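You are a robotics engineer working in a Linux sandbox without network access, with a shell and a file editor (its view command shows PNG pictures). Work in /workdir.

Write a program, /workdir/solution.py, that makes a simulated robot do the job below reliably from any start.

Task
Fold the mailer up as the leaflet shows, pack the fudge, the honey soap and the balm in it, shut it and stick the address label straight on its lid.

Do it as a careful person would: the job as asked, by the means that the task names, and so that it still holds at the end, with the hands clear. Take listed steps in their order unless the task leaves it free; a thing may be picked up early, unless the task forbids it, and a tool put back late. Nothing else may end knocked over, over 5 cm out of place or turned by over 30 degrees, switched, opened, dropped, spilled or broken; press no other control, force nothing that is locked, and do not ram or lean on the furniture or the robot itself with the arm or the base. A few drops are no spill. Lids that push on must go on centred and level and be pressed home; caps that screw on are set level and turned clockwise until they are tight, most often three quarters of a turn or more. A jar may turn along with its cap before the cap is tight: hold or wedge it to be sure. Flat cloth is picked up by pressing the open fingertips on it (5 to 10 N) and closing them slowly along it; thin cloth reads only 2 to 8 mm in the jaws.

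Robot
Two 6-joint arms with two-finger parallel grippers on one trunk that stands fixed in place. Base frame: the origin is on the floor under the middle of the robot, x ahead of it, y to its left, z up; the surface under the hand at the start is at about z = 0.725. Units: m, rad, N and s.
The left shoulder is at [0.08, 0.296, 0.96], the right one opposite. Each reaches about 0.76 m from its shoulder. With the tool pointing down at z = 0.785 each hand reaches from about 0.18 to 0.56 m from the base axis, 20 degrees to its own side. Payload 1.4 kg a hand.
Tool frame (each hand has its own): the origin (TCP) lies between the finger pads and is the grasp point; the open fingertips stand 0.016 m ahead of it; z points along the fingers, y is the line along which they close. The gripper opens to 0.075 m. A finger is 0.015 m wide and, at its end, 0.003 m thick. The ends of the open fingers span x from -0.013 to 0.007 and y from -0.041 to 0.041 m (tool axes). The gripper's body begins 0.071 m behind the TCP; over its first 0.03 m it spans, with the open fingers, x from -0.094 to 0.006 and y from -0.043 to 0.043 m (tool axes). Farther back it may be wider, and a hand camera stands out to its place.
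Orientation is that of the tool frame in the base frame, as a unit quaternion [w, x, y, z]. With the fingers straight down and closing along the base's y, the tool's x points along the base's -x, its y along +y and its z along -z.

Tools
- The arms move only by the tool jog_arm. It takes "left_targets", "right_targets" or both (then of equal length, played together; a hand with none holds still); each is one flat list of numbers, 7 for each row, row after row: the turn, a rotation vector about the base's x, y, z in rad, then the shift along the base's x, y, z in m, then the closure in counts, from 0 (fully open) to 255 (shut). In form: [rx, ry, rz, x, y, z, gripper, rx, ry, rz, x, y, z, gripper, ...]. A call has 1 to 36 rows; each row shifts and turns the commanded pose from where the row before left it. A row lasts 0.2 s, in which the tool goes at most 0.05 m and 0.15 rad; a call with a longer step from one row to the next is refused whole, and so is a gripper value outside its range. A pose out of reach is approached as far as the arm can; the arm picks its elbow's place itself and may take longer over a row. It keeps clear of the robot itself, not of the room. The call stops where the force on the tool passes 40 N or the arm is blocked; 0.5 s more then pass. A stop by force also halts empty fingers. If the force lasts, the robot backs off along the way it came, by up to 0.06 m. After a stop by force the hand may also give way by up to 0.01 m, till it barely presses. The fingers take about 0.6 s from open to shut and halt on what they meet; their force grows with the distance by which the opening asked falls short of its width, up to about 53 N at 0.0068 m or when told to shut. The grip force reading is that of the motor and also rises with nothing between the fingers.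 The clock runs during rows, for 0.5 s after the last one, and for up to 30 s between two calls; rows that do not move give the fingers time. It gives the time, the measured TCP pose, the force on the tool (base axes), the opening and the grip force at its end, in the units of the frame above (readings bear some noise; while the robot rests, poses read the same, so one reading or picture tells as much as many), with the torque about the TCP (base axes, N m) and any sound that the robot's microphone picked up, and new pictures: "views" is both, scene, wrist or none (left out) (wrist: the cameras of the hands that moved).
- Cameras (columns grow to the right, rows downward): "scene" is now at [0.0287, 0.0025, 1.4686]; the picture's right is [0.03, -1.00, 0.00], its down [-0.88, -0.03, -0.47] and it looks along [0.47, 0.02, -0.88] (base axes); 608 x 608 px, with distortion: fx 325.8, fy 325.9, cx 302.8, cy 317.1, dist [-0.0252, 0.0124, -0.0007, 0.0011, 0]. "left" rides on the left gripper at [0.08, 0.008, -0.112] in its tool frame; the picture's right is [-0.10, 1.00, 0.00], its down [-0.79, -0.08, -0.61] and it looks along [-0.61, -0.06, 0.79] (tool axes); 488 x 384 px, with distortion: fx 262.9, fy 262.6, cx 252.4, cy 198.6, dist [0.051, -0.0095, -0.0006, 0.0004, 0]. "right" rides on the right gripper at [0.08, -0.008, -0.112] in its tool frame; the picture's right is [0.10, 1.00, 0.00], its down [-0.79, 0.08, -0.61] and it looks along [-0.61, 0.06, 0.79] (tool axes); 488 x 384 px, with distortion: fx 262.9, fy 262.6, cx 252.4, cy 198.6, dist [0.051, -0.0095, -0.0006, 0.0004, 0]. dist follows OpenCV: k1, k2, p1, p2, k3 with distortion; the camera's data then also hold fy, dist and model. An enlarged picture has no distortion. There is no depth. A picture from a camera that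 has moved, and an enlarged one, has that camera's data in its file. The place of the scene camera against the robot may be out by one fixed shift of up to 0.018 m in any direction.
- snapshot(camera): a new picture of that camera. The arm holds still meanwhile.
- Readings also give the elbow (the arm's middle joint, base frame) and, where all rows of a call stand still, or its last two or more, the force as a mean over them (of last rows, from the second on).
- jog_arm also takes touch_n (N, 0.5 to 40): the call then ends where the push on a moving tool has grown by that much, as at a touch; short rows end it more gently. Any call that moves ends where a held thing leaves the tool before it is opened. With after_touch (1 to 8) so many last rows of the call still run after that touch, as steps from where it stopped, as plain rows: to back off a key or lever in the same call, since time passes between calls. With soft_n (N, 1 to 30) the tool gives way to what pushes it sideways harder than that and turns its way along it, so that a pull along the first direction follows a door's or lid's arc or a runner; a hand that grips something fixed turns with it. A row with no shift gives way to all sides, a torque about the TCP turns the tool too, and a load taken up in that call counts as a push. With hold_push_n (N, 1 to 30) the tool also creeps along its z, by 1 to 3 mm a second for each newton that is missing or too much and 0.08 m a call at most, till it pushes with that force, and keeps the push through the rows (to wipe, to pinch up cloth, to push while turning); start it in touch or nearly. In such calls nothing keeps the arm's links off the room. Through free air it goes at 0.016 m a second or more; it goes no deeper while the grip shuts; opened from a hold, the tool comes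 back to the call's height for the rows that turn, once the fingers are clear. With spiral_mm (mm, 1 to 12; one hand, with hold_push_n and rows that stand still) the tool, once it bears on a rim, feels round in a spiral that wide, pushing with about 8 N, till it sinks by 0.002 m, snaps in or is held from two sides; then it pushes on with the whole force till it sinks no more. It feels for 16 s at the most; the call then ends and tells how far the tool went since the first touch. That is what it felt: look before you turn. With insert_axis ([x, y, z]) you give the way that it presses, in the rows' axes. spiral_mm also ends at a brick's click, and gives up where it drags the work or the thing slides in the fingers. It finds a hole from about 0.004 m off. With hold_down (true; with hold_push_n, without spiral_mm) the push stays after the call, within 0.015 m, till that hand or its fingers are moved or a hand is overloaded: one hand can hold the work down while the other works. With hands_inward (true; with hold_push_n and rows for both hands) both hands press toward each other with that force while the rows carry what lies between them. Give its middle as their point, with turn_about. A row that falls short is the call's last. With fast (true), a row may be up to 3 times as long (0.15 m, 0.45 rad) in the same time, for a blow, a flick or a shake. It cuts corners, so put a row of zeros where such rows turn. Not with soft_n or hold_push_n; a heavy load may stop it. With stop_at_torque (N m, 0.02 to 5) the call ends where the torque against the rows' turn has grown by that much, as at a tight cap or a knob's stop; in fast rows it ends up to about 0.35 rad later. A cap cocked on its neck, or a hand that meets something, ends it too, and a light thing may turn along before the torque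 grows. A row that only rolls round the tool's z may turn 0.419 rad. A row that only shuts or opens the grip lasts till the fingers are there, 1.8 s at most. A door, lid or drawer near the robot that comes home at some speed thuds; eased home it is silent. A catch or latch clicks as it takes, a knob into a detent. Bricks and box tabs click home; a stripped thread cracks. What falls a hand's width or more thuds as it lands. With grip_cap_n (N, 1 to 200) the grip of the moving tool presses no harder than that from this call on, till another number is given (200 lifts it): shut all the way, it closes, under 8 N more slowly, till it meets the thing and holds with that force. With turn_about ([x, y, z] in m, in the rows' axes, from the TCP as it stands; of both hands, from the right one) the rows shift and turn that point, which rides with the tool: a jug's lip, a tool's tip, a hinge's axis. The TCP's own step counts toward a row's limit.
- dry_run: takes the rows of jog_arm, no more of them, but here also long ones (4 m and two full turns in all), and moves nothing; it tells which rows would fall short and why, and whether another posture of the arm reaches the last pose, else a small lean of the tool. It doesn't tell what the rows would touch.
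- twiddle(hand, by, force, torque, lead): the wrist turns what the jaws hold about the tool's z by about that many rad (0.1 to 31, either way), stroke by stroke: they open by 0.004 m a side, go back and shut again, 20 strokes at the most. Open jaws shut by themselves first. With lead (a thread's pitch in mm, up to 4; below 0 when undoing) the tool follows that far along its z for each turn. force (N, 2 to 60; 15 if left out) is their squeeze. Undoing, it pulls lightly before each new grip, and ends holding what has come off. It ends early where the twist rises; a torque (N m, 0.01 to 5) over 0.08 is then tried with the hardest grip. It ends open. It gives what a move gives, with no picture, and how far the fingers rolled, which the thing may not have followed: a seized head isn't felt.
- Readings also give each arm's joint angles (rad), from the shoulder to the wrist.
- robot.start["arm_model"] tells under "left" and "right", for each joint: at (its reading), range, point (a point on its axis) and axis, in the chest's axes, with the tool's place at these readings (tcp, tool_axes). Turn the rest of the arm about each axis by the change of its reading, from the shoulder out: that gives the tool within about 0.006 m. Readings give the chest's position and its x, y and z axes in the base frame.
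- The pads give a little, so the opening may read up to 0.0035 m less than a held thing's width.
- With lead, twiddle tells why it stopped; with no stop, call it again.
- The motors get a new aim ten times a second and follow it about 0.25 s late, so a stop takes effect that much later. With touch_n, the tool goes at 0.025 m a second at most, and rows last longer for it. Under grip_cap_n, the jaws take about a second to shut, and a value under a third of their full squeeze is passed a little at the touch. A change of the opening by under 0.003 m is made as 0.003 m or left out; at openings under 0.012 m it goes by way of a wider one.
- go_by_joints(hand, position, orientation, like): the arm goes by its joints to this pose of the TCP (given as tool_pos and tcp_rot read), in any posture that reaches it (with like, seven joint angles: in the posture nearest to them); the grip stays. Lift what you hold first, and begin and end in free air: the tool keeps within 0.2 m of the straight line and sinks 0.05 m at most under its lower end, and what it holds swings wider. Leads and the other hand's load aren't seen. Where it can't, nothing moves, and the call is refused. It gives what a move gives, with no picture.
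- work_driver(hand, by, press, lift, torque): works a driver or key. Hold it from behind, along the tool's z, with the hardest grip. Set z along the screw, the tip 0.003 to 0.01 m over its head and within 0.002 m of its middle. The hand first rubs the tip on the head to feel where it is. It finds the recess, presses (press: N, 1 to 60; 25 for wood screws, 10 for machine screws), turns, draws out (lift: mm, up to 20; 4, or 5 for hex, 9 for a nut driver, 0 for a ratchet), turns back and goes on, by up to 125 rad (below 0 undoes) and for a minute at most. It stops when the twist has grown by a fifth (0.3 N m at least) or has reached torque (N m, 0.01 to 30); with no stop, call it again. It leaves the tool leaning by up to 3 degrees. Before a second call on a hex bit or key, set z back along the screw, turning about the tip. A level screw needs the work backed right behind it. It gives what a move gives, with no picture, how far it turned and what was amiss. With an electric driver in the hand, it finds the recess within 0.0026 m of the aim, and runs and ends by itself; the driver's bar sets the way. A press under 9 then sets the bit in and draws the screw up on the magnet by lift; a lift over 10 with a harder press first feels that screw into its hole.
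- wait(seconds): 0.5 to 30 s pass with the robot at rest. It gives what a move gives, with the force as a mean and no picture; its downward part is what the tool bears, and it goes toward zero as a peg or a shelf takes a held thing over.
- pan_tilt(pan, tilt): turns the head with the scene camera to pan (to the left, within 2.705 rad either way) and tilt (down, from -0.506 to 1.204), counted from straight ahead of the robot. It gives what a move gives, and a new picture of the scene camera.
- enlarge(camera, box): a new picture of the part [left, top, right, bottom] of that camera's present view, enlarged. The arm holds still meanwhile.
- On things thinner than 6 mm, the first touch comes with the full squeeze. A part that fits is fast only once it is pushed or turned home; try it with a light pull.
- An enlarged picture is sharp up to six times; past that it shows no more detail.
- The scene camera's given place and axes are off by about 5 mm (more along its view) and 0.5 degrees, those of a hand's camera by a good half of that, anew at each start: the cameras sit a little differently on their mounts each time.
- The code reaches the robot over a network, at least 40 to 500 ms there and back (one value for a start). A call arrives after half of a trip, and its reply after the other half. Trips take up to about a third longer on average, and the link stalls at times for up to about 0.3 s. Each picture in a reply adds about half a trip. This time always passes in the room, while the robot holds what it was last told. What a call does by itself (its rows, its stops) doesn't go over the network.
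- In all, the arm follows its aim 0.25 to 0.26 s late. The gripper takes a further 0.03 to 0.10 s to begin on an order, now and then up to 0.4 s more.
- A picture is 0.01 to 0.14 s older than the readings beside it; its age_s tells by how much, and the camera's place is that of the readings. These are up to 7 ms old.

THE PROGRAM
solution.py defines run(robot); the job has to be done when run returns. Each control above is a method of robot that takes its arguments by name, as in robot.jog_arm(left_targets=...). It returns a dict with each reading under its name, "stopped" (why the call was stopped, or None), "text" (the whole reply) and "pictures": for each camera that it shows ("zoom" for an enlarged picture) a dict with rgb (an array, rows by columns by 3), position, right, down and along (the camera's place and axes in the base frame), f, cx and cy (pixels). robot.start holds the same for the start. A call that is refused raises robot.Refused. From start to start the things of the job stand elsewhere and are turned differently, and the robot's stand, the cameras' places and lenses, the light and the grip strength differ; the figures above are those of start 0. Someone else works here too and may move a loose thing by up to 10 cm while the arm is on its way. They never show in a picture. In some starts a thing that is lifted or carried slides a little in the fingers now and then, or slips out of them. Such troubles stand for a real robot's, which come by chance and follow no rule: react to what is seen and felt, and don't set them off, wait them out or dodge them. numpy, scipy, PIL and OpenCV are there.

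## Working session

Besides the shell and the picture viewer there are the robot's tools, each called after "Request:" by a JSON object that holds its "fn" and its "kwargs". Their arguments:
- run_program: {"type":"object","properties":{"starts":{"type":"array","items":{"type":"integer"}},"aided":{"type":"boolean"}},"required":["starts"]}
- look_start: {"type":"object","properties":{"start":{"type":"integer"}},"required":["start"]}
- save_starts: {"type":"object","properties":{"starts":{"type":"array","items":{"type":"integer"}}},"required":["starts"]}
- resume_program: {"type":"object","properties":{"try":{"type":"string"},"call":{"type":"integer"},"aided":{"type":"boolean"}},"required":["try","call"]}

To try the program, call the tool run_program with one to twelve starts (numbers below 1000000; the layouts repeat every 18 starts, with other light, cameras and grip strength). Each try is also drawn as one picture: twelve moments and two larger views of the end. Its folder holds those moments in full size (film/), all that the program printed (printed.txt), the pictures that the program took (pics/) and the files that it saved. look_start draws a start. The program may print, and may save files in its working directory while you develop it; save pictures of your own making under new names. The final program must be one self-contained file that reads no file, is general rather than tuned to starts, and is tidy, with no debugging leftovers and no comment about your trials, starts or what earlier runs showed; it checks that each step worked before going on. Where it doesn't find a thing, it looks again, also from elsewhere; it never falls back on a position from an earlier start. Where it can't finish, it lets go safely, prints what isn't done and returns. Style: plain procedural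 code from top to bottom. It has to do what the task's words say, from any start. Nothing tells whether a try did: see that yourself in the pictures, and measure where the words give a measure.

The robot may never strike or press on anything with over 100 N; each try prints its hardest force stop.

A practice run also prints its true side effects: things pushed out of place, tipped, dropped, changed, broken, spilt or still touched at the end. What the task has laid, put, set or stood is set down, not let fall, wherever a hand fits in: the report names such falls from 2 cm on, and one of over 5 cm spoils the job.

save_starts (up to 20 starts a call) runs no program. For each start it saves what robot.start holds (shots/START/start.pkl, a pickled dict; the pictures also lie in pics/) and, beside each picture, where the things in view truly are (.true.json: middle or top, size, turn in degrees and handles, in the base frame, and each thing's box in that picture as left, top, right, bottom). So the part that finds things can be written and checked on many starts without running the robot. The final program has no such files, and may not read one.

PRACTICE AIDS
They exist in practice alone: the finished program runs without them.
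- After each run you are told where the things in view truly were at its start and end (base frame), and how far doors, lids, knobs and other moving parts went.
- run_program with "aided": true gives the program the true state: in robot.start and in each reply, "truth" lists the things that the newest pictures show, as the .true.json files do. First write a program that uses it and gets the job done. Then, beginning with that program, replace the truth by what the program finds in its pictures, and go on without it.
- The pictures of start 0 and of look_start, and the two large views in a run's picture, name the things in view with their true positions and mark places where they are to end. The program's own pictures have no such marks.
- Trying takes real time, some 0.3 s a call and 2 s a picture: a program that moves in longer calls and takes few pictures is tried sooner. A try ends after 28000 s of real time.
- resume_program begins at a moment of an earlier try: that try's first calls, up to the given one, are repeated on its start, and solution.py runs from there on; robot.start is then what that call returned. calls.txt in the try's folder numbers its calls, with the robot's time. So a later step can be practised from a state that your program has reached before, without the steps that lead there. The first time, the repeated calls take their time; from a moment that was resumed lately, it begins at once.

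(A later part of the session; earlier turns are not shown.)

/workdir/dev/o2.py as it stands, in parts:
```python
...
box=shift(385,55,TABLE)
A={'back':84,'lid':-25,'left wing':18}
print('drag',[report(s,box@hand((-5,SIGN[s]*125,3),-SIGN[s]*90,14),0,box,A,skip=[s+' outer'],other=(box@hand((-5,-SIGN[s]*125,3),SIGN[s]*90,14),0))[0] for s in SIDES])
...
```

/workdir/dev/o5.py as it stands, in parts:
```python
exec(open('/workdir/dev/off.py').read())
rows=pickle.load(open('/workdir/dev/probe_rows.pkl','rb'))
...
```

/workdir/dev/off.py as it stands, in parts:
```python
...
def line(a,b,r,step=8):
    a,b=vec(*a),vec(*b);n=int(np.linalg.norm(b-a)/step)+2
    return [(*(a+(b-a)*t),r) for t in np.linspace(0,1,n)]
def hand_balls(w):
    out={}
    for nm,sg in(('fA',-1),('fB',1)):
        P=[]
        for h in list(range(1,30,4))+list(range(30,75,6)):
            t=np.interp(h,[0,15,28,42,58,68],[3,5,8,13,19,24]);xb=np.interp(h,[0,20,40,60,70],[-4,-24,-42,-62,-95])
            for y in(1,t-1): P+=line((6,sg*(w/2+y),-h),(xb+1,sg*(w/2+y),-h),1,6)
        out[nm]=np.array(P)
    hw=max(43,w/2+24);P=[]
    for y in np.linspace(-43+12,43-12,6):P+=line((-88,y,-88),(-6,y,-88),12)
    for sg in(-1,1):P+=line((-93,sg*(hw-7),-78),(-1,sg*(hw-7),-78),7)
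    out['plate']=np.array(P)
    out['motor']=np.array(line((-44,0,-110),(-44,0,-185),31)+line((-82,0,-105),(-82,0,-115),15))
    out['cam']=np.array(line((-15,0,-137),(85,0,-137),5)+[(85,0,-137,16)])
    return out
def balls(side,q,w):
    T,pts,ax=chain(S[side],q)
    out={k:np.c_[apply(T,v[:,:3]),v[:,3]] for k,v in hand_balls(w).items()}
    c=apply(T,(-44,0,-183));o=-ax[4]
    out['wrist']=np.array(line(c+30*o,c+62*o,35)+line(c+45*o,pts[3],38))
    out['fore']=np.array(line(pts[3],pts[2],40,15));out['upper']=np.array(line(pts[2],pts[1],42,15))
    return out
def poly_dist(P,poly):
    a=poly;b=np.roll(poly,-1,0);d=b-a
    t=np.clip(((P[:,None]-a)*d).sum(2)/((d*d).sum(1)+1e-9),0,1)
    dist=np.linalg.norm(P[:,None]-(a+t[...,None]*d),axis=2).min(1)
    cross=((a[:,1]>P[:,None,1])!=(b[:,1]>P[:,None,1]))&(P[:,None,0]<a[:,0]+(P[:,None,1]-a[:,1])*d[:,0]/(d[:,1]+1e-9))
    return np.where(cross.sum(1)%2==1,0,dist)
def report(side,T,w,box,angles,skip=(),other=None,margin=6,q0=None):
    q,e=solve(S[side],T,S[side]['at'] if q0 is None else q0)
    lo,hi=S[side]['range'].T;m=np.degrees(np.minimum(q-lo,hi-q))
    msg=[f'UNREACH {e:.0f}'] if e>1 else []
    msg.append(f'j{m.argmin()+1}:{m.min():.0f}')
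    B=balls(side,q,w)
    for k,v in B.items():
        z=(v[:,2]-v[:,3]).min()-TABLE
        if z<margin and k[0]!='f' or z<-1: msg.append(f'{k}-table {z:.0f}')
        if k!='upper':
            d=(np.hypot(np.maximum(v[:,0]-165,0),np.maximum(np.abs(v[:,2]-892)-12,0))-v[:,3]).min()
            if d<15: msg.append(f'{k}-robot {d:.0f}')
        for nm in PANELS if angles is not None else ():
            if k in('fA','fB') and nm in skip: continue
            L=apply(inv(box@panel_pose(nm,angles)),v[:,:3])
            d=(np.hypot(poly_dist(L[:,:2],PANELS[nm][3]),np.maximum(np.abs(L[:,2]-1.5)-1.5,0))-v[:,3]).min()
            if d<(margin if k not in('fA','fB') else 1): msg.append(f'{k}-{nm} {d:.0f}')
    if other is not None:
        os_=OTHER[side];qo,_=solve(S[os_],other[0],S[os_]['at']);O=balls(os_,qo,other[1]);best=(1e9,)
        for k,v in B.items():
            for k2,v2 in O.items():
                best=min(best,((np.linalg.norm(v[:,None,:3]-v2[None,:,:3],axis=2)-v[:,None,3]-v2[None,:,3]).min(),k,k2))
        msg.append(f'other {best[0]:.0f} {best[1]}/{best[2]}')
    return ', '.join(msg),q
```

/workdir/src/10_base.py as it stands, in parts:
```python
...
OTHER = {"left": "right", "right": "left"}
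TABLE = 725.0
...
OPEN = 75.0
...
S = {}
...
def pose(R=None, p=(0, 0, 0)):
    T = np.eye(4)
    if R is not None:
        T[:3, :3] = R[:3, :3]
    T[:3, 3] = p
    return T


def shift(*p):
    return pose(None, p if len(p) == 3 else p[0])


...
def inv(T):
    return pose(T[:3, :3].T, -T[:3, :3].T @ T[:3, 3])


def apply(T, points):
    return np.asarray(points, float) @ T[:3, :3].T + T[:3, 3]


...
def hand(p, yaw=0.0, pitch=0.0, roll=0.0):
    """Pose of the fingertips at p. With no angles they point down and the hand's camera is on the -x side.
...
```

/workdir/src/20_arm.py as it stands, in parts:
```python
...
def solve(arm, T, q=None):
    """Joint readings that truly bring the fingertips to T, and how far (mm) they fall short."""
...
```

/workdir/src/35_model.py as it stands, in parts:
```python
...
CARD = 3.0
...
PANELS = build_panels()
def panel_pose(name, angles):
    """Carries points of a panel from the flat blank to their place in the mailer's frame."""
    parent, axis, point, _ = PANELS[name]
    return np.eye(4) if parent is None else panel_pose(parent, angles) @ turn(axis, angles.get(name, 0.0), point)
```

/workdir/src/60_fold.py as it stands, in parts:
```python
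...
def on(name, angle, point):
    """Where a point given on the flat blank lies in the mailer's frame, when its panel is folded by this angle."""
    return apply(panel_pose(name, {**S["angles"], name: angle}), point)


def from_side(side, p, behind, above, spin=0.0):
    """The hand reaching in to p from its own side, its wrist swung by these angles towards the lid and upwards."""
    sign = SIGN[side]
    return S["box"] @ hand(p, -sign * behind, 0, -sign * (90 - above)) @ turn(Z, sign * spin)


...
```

```bash
cd /workdir
python3 - <<'EOF'
s=open('/workdir/dev/off.py').read()
s=s.replace("out['cam']=np.array(line((-15,0,-137),(85,0,-137),5)+[(85,0,-137,16)])","out['cam']=np.array(line((-15,0,-139),(86,0,-135),5)+[(86,0,-135,18)])")
i=s.index('def report')
s=s[:i]+'''MARG={'cam':15,'plate':9,'motor':15,'fA':17,'fB':17,'wrist':0,'fore':0}
def gaps(side,T,w,box,angles,skip=(),other=None,q0=None):
    q,e=solve(S[side],T,S[side]['at'] if q0 is None else q0)
    if e>1: return {'UNREACH':-e},q
    lo,hi=S[side]['range'].T;m=np.degrees(np.minimum(q-lo,hi-q))
    G={f'j{m.argmin()+1}':m.min()}
    B=balls(side,q,w)
    P=np.vstack([v for k,v in B.items() if k not in('upper',)]);names=np.array(sum([[k]*len(v) for k,v in B.items() if k!='upper'],[]))
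    fing=(names=='fA')|(names=='fB')
    def put(tag,d):
        i=d.argmin();G[f'{names[i]}-{tag}']=d[i]
    put('table',P[:,2]-P[:,3]-TABLE+fing*15)
    put('robot',np.hypot(np.maximum(P[:,0]-151,0),np.maximum(np.abs(P[:,2]-827)-20,0))-P[:,3]-np.array([MARG[k] for k in names]))
    for nm in PANELS if angles is not None else ():
        L=apply(inv(box@panel_pose(nm,angles)),P[:,:3])
        d=np.hypot(poly_dist(L[:,:2],PANELS[nm][3]),np.maximum(np.abs(L[:,2]-1.5)-1.5,0))-P[:,3]
        put(nm,d+fing*(100 if nm in skip else 5))
    if other is not None:
        os_=OTHER[side];key=other[0].tobytes()
        if key not in _oc:
            qo,_=solve(S[os_],other[0],S[os_]['at']);O=balls(os_,qo,other[1]);_oc[key]=(np.vstack(list(O.values())),sum([[k]*len(v) for k,v in O.items()],[]))
        O,on_=_oc[key]
        D=cdist(P[:,:3],O[:,:3])-P[:,None,3]-O[None,:,3];i,j=np.unravel_index(D.argmin(),D.shape)
        G[f'{names[i]}/{on_[j]}']=D[i,j]-OM
    return G,q
_oc={};OM=15
from scipy.spatial.distance import cdist
def report(side,T,w,box,angles,skip=(),other=None,margin=15,q0=None):
    G,q=gaps(side,T,w,box,angles,skip,other,q0)
    return ', '.join(f'{k} {v:.0f}' for i,(k,v) in enumerate(sorted(G.items(),key=lambda kv:kv[1])) if v<margin or i==0),q
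'''
open('/workdir/dev/off.py','w').write(s)
s=open('/workdir/src/60_fold.py').read()
s=s.replace('def from_side(','''FINGERS = np.array([(x, y * np.interp(h, (0, 15, 28, 42, 58), (3, 5, 8, 13, 19)), -h) for h in range(0, 60, 2) for y in (-1, 1)
                    for x in np.linspace(7, -4 - 0.97 * h, 8)])


def touching(name, angle, point, T, face=-1):
    """The shut hand, turned as T, with its tips at a point of a panel folded by this angle and backed off till it only touches.

    The point is given on the flat blank; face is -1 for the panel's outside and +1 for its inside.
    """
    panel = S["box"] @ panel_pose(name, {**S["angles"], name: angle})
    T = pose(T, apply(panel, (*point, CARD / 2)))
    p = apply(inv(panel) @ T, FINGERS)
    outline = PANELS[name][3].astype(np.float32)
    over = np.array([cv2.pointPolygonTest(outline, (float(u), float(v)), False) >= 0 for u, v, _ in p])
    return shift(panel[:3, 2] * face * (CARD / 2 - np.min(face * (p[over, 2] - CARD / 2)))) @ T


def from_side(''')
open('/workdir/src/60_fold.py','w').write(s)
EOF
cat > dev/o3.py <<'EOF'
exec(open('/workdir/dev/off.py').read())
OM=0
B=shift(393,22,TABLE);S['box']=B;S['angles']={}
print('known fail',report('right',B@hand((-45,-44,70),90,5,-32),OPEN,B,None,other=(B@hand((1.7,22.7,-7.8),-90,14,0),0),margin=60)[0])
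print('known ok',report('right',B@hand((-52.7,-43.6,62),90,5,-32),OPEN,B,None,other=(B@hand((1.7,22.7,-7.8),-90,14,0),0),margin=60)[0])
print('known ok',report('right',B@hand((-39,-23.5,45),90,10,-40),0,B,None,other=(B@hand((7,-9.6,3.4),-90,22,0),0),margin=60)[0])
OM=10
A={'back':72,'lid':-27,'left wing':18,'front':82}
B=shift(400,30,TABLE);S['box']=B;S['angles']=A
import itertools
for hv,hy in((-25,30),):
  H=B@hand((-10,hv,3),hy,14,0);print('holder',report('right',H,0,B,A,skip=('floor',))[0])
  for wall,u in(('front',-86),('back',86)):
    name=f'left {wall} ear'
    if wall=='back': A['left front ear']=88
    for e in (-15,40,95,148):
      res=[]
      for yaw,pitch,roll in itertools.product((-110,-85,-60,-30,0),(0,15,30,45),(-45,-30,-15,0,15)):
        T=touching(name,e,(u,130),B@hand((0,0,0),yaw,pitch,roll))
        off=np.linalg.norm(apply(inv(B),T[:3,3])-on(name,e,(u,130,1.5)))
        G,q=gaps('left',T,0,B,{**A,name:e},skip=(name,),other=(H,0))
        k=min(G,key=G.get);res.append((round(min(G[k],22)-off*0.5),yaw,pitch,roll,k,round(G[k]),round(off)))
      print(wall,e,sorted(res)[::-1][:5])
EOF
time python3 dev/o3.py
```

```text
known fail plate/wrist -32, j3 58
known ok plate/wrist -25, fB-table 55, j3 57
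known ok plate/wrist -4, j3 54, fB-table 57
holder fA-table 17
front -15 [(19, -85, 30, 15, 'j3', 22, 6), (18, -85, 15, 15, 'fB-front', 21, 7), (18, -110, 0, 15, 'fB-front', 28, 9), (16, -60, 30, 15, 'j3', 20, 8), (16, -85, 45, 0, 'j3', 31, 12)]
front 40 [(19, 0, 30, -45, 'j3', 30, 6), (19, -30, 45, -15, 'j3', 23, 6), (19, -30, 45, -30, 'fB-left outer', 30, 7), (19, -85, 45, 15, 'j3', 25, 6), (19, -110, 45, 15, 'j6', 27, 6)]
front 95 [(20, 0, 45, -45, 'j3', 24, 4), (20, 0, 30, -30, 'fA-front', 25, 5), (20, 0, 30, -45, 'fA-front', 32, 4), (20, 0, 15, -30, 'fA-front', 34, 5), (20, 0, 15, -45, 'fB-floor', 35, 4)]
front 148 [(17, 0, 15, -45, 'fA-front', 21, 9), (16, -110, 45, 15, 'fA-front', 20, 7), (14, -30, 30, -45, 'fA/plate', 18, 7), (13, -30, 45, -45, 'fA-front', 17, 7), (12, 0, 15, -30, 'plate/plate', 16, 9)]
back -15 [(5, 0, 0, -45, 'plate-left wing', 14, 17), (2, -30, 45, -45, 'cam-table', 10, 16), (-1, 0, 15, -45, 'plate-left wing', 11, 24), (-1, -30, 15, -45, 'plate-left wing', 7, 15), (-8, -60, 45, -30, 'plate-left wing', -2, 12)]
back 40 [(20, -30, 45, -30, 'plate-left wing', 32, 5), (20, -30, 45, -45, 'cam-table', 25, 5), (18, 0, 45, -45, 'cam-table', 24, 8), (18, 0, 30, -45, 'fB-left outer', 33, 8), (17, -30, 45, -15, 'fB-left outer', 32, 9)]
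back 95 [(20, 0, 45, -45, 'fA-left front ear', 24, 4), (20, 0, 30, -30, 'fA-left front ear', 26, 4), (20, 0, 30, -45, 'fA-left front ear', 29, 4), (20, -30, 45, -30, 'plate-left wing', 24, 5), (20, -60, 45, -15, 'plate/wrist', 24, 5)]
back 148 [(10, 0, 45, -45, 'plate-left wing', 12, 4), (8, 0, 45, -30, 'fA/plate', 10, 3), (8, -30, 45, -30, 'plate-left wing', 11, 5), (5, 0, 30, -30, 'plate-left wing', 7, 4), (-1, -110, 45, 15, 'fB/plate', 1, 4)]
real	0m19.653s
user	0m17.736s
sys	0m1.189s
```

```bash
cd /workdir && ls && ls src dev && wc -l src/*.py dev/*.py
```

```text
dev
pics
runs
shots
solution.py
src
start0
dev:
build.py
cal1.pkl
cal1.py
cal2.py
cal3.py
devtools.py
e1.py
e2.py
genposes.py
geo1.py
keep_front.py
kin.py
layouts.py
lib0.py
m.py
o1.py
o2.py
o3.py
o4.py
o5.py
off.py
p.sh
poses.py
probe_rows.pkl
rect.py
vis0.py
x0.py
x1.py
x2.py
x3.py
x4.py
x5.py
x6.py
x7.py
x8.py
x9.py

src:
10_base.py
20_arm.py
30_cam.py
35_model.py
40_blank.py
45_track.py
50_start.py
60_fold.py
  120 src/10_base.py
  181 src/20_arm.py
   70 src/30_cam.py
   40 src/35_model.py
  114 src/40_blank.py
   74 src/45_track.py
   55 src/50_start.py
  151 src/60_fold.py
   13 dev/build.py
   20 dev/cal1.py
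   44 dev/cal2.py
   33 dev/cal3.py
   77 dev/devtools.py
   20 dev/e1.py
   13 dev/e2.py
   31 dev/genposes.py
   18 dev/geo1.py
   37 dev/keep_front.py
   41 dev/kin.py
   17 dev/layouts.py
   42 dev/lib0.py
   17 dev/m.py
   18 dev/o1.py
   22 dev/o2.py
   23 dev/o3.py
   17 dev/o4.py
   18 dev/o5.py
   67 dev/off.py
    1 dev/poses.py
   25 dev/rect.py
   70 dev/vis0.py
   19 dev/x0.py
   15 dev/x1.py
    9 dev/x2.py
   19 dev/x3.py
   38 dev/x4.py
   22 dev/x5.py
   34 dev/x6.py
   37 dev/x7.py
   22 dev/x8.py
   20 dev/x9.py
 1724 total
```

```bash
cd /workdir && cat src/10_base.py src/20_arm.py src/30_cam.py
```

```text
"""Fold a roll-end mailer, pack it, shut it and label it.

Poses are 4x4 matrices. Lengths are in millimetres and angles in degrees, except at the robot's interface.
The mailer's frame lies under the middle of its floor: u towards the lid, v to the left, w up.
"""
import re

import cv2
import numpy as np
from scipy.ndimage import map_coordinates

SIDES = ("left", "right")
SIGN = {"left": 1, "right": -1}
OTHER = {"left": "right", "right": "left"}
TABLE = 725.0
TIP = 16.0
OPEN = 75.0
JOINTS = [0, 1, 3, 4, 5, 6]
STIFFNESS = np.array([500, 500, 350, 18, 13, 11.0])
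X, Y, Z = np.eye(3)
S = {}


class Failed(Exception):
    """A step did not work and cannot be made good."""


# ---------------------------------------------------------------- geometry

def vec(*a):
    return np.array(a, float)


def unit(v):
    v = np.asarray(v, float)
    return v / np.linalg.norm(v, axis=-1, keepdims=True)


def rodrigues(w):
    return cv2.Rodrigues(np.asarray(w, float))[0]


def rotvec(R):
    w = 0.5 * vec(R[2, 1] - R[1, 2], R[0, 2] - R[2, 0], R[1, 0] - R[0, 1])
    s, c = np.linalg.norm(w), 0.5 * (R[0, 0] + R[1, 1] + R[2, 2] - 1)
    if s < 1e-6:
        return w if c > 0 else cv2.Rodrigues(np.ascontiguousarray(R[:3, :3]))[0].ravel()
    return w * np.arctan2(s, c) / s


def pose(R=None, p=(0, 0, 0)):
    T = np.eye(4)
    if R is not None:
        T[:3, :3] = R[:3, :3]
    T[:3, 3] = p
    return T


def shift(*p):
    return pose(None, p if len(p) == 3 else p[0])


def turn(axis, degrees, about=(0, 0, 0)):
    R = rodrigues(unit(axis) * np.radians(degrees))
    return pose(R, about - R @ np.asarray(about, float))


def twist(x):
    return pose(rodrigues(x[:3]), x[3:6])


def inv(T):
    return pose(T[:3, :3].T, -T[:3, :3].T @ T[:3, 3])


def apply(T, points):
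    return np.asarray(points, float) @ T[:3, :3].T + T[:3, 3]


def squared_up(R):
    u, _, vt = np.linalg.svd(np.asarray(R, float))
    return u @ vt


def blend(A, B, s):
    R = rodrigues(s * rotvec(B[:3, :3] @ A[:3, :3].T)) @ A[:3, :3]
    return pose(R, A[:3, 3] + s * (B[:3, 3] - A[:3, 3]))


def gap(A, B):
    """Distance (mm) and angle (degrees) between two poses."""
    return np.linalg.norm(A[:3, 3] - B[:3, 3]), np.degrees(np.linalg.norm(rotvec(A[:3, :3] @ B[:3, :3].T)))


def heading(T):
    return np.degrees(np.arctan2(T[1, 0], T[0, 0]))


def wrap(degrees, period=360.0):
    return (degrees + period / 2) % period - period / 2


def hand(p, yaw=0.0, pitch=0.0, roll=0.0):
    """Pose of the fingertips at p. With no angles they point down and the hand's camera is on the -x side.

    yaw turns the hand about the vertical, pitch swings the tips away from the camera's side,
    roll swings them to the hand's left.
    """
    down = pose(np.diag([-1.0, 1.0, -1.0]))
    return shift(p) @ turn(Z, yaw) @ turn(Y, -pitch) @ turn(X, roll) @ down


def gauss_newton(residuals, x, steps, rounds=6):
    """Least squares with numeric derivatives; returns the solution and its normal matrix."""
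    x = np.array(x, float)
    for _ in range(rounds):
        r = residuals(x)
        J = np.stack([(residuals(x + d) - r) / s for d, s in zip(np.diag(steps), steps)], 1)
        x -= np.linalg.solve(J.T @ J, J.T @ r)
    return x, J.T @ J


# ---------------------------------------------------------------- arms

def read_arm(start, side):
    """Kinematic model of an arm. Its tool point is the middle of the fingertips."""
    m = start["arm_model"][side]
    chest = 1e3 * np.array(start["chest position"])
    tcp = pose(squared_up(np.array(m["tool_axes"]).T), 1e3 * np.array(m["tcp"]) + chest)
    arm = {"at": np.array(m["at"])[JOINTS], "range": np.array(m["range"])[JOINTS],
           "point": 1e3 * np.array(m["point"])[JOINTS] + chest, "axis": unit(np.array(m["axis"])[JOINTS]),
           "tip": tcp @ shift(0, 0, TIP), "error": np.zeros(18), "views": [], "width": OPEN}
    arm["eye"] = inv(arm["tip"]) @ given_camera(start["pictures"][side])
    arm["aim"] = np.array(start[side + "_joint angles"])[JOINTS]
    arm["sent"] = read_tcp(start, side)
    return arm


def read_tcp(reply, side):
    w, *v = reply[side + "_tcp_rot"]
    n = np.linalg.norm(v)
    return pose(rodrigues(np.array(v) / n * 2 * np.arctan2(n, w)), 1e3 * np.array(reply[side + "_tool_pos"]))


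def chain(arm, q):
    """Fingertip pose, joint points and joint axes of the nominal arm."""
    R, t, points, axes = np.eye(3), np.zeros(3), [], []
    for point, axis, angle in zip(arm["point"], arm["axis"], q - arm["at"]):
        points.append(R @ point + t)
        axes.append(R @ axis)
        R = R @ rodrigues(axis * angle)
        t = points[-1] - R @ point
    return pose(R, t) @ arm["tip"], np.array(points), np.array(axes)


def mount(arm, error):
    return shift(arm["point"][0]) @ twist(error[6:12]) @ shift(-arm["point"][0])


def true_tip(arm, q, error=None):
    error = arm["error"] if error is None else error
    return mount(arm, error) @ chain(arm, q + error[:6])[0]


def true_eye(arm, q, error=None):
    error = arm["error"] if error is None else error
    return true_tip(arm, q, error) @ arm["eye"] @ twist(error[12:])


def solve(arm, T, q=None):
    """Joint readings that truly bring the fingertips to T, and how far (mm) they fall short."""
    offset = arm["error"][:6]
    goal = inv(mount(arm, arm["error"])) @ T
    q = np.array(arm["aim"] if q is None else q)
    low, high = arm["range"].T + [[0.02], [-0.02]]
    for _ in range(40):
        now, points, axes = chain(arm, q + offset)
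        e = np.r_[goal[:3, 3] - now[:3, 3], 150 * rotvec(goal[:3, :3] @ now[:3, :3].T)]
        if np.linalg.norm(e) < 0.02:
            break
        J = np.vstack([np.cross(axes, now[:3, 3] - points).T, 150 * axes.T])
        step = J.T @ np.linalg.solve(J @ J.T + 25 * np.eye(6), e)
        q = np.clip(q + step * min(1, 0.4 / np.abs(step).max()), low, high)
    return q, np.linalg.norm(e)


def joints(side):
    return np.array(S["reply"][side + "_joint angles"])[JOINTS]


def tip(side):
    """Where the fingertips truly are."""
    return true_tip(S[side], joints(side))


def aim(side):
    """Where the fingertips were last told to be."""
    return true_tip(S[side], S[side]["aim"])


def opening(side):
    return 1e3 * S["reply"][side + "_gripper_width"]


def force(side):
    return np.array(S["reply"][side + "_contact_force"])


def posture(side, T):
    """Joint readings for a pose, in the arm's usual posture; None where it is out of reach."""
    q, short = solve(S[side], T, S[side]["at"])
    return q if short < 0.5 else None


def waypoints(side, path, speed):
    """Cuts a path into rows of (joint readings, opening).

    Its items are poses (reached in a straight line), joint readings, openings, or pairs of a place and an opening.
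    """
    arm = S[side]
    T, width, q, rows = aim(side), arm["width"], arm["aim"], []
    for item in path:
        place, goal_width = item if isinstance(item, tuple) else (T, item) if np.isscalar(item) else (item, width)
        by_joints, start = place.ndim == 1, q
        goal = true_tip(arm, place) if by_joints else place
        far, angle = gap(T, goal)
        if by_joints:
            passed = [true_tip(arm, start + s * (place - start)) for s in np.linspace(0, 1, 9)]
            far, angle = 8 * np.max([gap(A, B) for A, B in zip(passed, passed[1:])], 0)
        count = max(1, int(np.ceil(max(far / (0.2 * speed), angle / min(8.0, 0.2 * speed), abs(goal_width - width) / 25) - 1e-3)))
        for s in np.arange(1, count + 1) / count:
            q, short = (start + s * (place - start), 0) if by_joints else solve(arm, blend(T, goal, s), q)
            if short > 8:
                raise Failed(f"the {side} hand cannot reach {np.round(goal[:3, 3])}")
            rows.append((q, width + (goal_width - width) * s))
        T, width = goal, goal_width
    return rows


def move(paths, speed=150.0, settle=0, views=None, **options):
    """Plays a path for one hand or both ({side: path}); the shorter one is stretched to end with the other."""
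    plans = {side: waypoints(side, path, speed) for side, path in paths.items()}
    count = max(len(rows) for rows in plans.values())
    for side, rows in plans.items():
        knots = np.array([np.r_[S[side]["aim"], S[side]["width"]]] + [np.r_[q, width] for q, width in rows])
        at = np.r_[np.arange(1, count + 1) * len(rows) / count, [len(rows)] * settle]
        plans[side] = np.stack([np.interp(at, np.arange(len(knots)), column) for column in knots.T], 1)
    total = count + settle
    size = int(np.ceil(total / np.ceil(total / 36)))
    for first in range(0, total, size):
        call, sent = dict(options), {}
        for side, rows in plans.items():
            call[side + "_targets"], sent[side] = targets(side, rows[first:first + size])
        if views and first + size >= total:
            call["views"] = views
        S["reply"] = S["robot"].jog_arm(**call)
        if S["reply"]["stopped"] or any("out of reach" in key for key in S["reply"]):
            for side in plans:
                take_stock(side, sent[side])
            break
    return S["reply"]


def targets(side, rows):
    """The robot's relative rows for these joint readings and openings, and the commanded poses they pass."""
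    arm, flat = S[side], []
    sent = [arm["sent"]]
    for row in rows:
        T = chain(arm, row[:6])[0] @ shift(0, 0, -TIP)
        w, d = rotvec(T[:3, :3] @ arm["sent"][:3, :3].T), (T[:3, 3] - arm["sent"][:3, 3]) / 1e3
        w, d = w * min(1, 0.149 / (np.linalg.norm(w) + 1e-9)), d * min(1, 0.0498 / (np.linalg.norm(d) + 1e-9))
        arm["sent"] = pose(rodrigues(w) @ arm["sent"][:3, :3], arm["sent"][:3, 3] + 1e3 * d)
        arm["aim"], arm["width"] = row[:6], row[6]
        flat += [*map(float, w), *map(float, d), float(np.clip(255 * (1 - row[6] / OPEN), 0, 255))]
        sent.append(arm["sent"])
    return flat, sent


def take_stock(side, sent):
    """After a stop the robot's command lies on the last row's line, as far along as the hand got, or at the hand."""
    arm, why = S[side], S["reply"]["stopped"] or ""
    T = chain(arm, joints(side))[0] @ shift(0, 0, -TIP)
    row = re.search(r"row (\d+)", why)
    if row and "row's line" in why:
        A, B = sent[int(row[1]) - 1:][:2]
        d = B[:3, 3] - A[:3, 3]
        T = blend(A, B, (T[:3, 3] - A[:3, 3]) @ d / (d @ d) if d @ d > 0.01 else 0)
    arm["sent"] = T
    arm["aim"] = solve(dict(arm, error=np.zeros(18)), T @ shift(0, 0, TIP), joints(side))[0]


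def go(side, *path, **options):
    return move({side: path}, **options)


def travel(side, goal, width=None, **options):
    """Goes through free air by the joints."""
    q = posture(side, goal)
    if q is None:
        raise Failed(f"the {side} hand cannot reach {np.round(goal[:3, 3])}")
    return go(side, (q, S[side]["width"] if width is None else width), speed=220, **options)


# ---------------------------------------------------------------- cameras

def given_camera(picture):
    axes = np.stack([picture["right"], picture["down"], picture["along"]], 1)
    return pose(squared_up(axes), 1e3 * np.array(picture["position"]))


def view_of(picture, camera):
    """A picture with its lens, the best known pose of its camera and a measure of yellowness."""
    rgb = picture["rgb"][..., :3].astype(np.float32)
    view = {"rgb": rgb, "camera": camera, "f": vec(picture["f"], picture.get("fy") or picture["f"]),
            "centre": vec(picture["cx"], picture["cy"]), "dist": picture.get("dist"),
            "yellow": (np.minimum(rgb[..., 0], rgb[..., 1]) - rgb[..., 2]) / (rgb.sum(-1) + 20)}
    if camera == "scene":
        view["pose"] = S["scene"] @ given_camera(picture)
    else:
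        view["joints"] = joints(camera)
        view["pose"] = true_eye(S[camera], view["joints"])
    return view


def snapshot(camera):
    return view_of(S["robot"].snapshot(camera=camera)["pictures"][camera], camera)


def close_up(points, margin=10.0):
    """An enlarged scene picture that holds these points."""
    spots = project(S["overview"], points)
    middle, half = (spots.max(0) + spots.min(0)) / 2, max(51, (spots.max(0) - spots.min(0)).max() / 2 + margin)
    size = S["overview"]["rgb"].shape[0]
    half = min(half, size / 2 - 1)
    middle = np.clip(middle, half, size - 1 - half)
    box = [int(v) for v in (*(middle - half), *(middle + half))]
    return view_of(S["robot"].enlarge(camera="scene", box=box)["pictures"]["zoom"], "scene")


def project(view, points, camera_pose=None):
    c = apply(inv(view["pose"] if camera_pose is None else camera_pose), points)
    depth = np.maximum(c[..., 2], 1.0)
    x, y = c[..., 0] / depth, c[..., 1] / depth
    if view["dist"] is not None:
        k1, k2, p1, p2, k3 = view["dist"]
        r2 = np.minimum(x * x + y * y, 3.0)
        k = 1 + r2 * (k1 + r2 * (k2 + r2 * k3))
        x, y = x * k + 2 * p1 * x * y + p2 * (r2 + 2 * x * x), y * k + p1 * (r2 + 2 * y * y) + 2 * p2 * x * y
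    return np.stack([x, y], -1) * view["f"] + view["centre"]


def sample(image, spots, order=1):
    return map_coordinates(image, [spots[..., 1], spots[..., 0]], order=order, mode="constant")


def from_above(view, image, frame, xs, ys):
    """The image as it lies on the x-y plane of a frame: rows go with xs, columns with ys."""
    x, y = np.meshgrid(xs, ys, indexing="ij")
    spots = project(view, apply(frame, np.stack([x, y, 0 * x], -1))).astype(np.float32)
    return cv2.remap(image, spots[..., 0], spots[..., 1], cv2.INTER_LINEAR)


def unhidden(view):
    """1 where the picture shows the room, 0 at its rim and behind the shut fingers of its own hand."""
    mask = np.zeros(view["rgb"].shape[:2], np.uint8)
    mask[3:-3, 3:-3] = 1
    if view["camera"] != "scene":
        own = [(235, 148), (210, 200), (165, 250), (160, 275), (90, 285), (90, 384), (445, 384), (445, 285),
               (345, 270), (335, 240), (290, 195), (270, 148)]
        cv2.fillPoly(mask, [np.array(own)], 0)
    return mask
```

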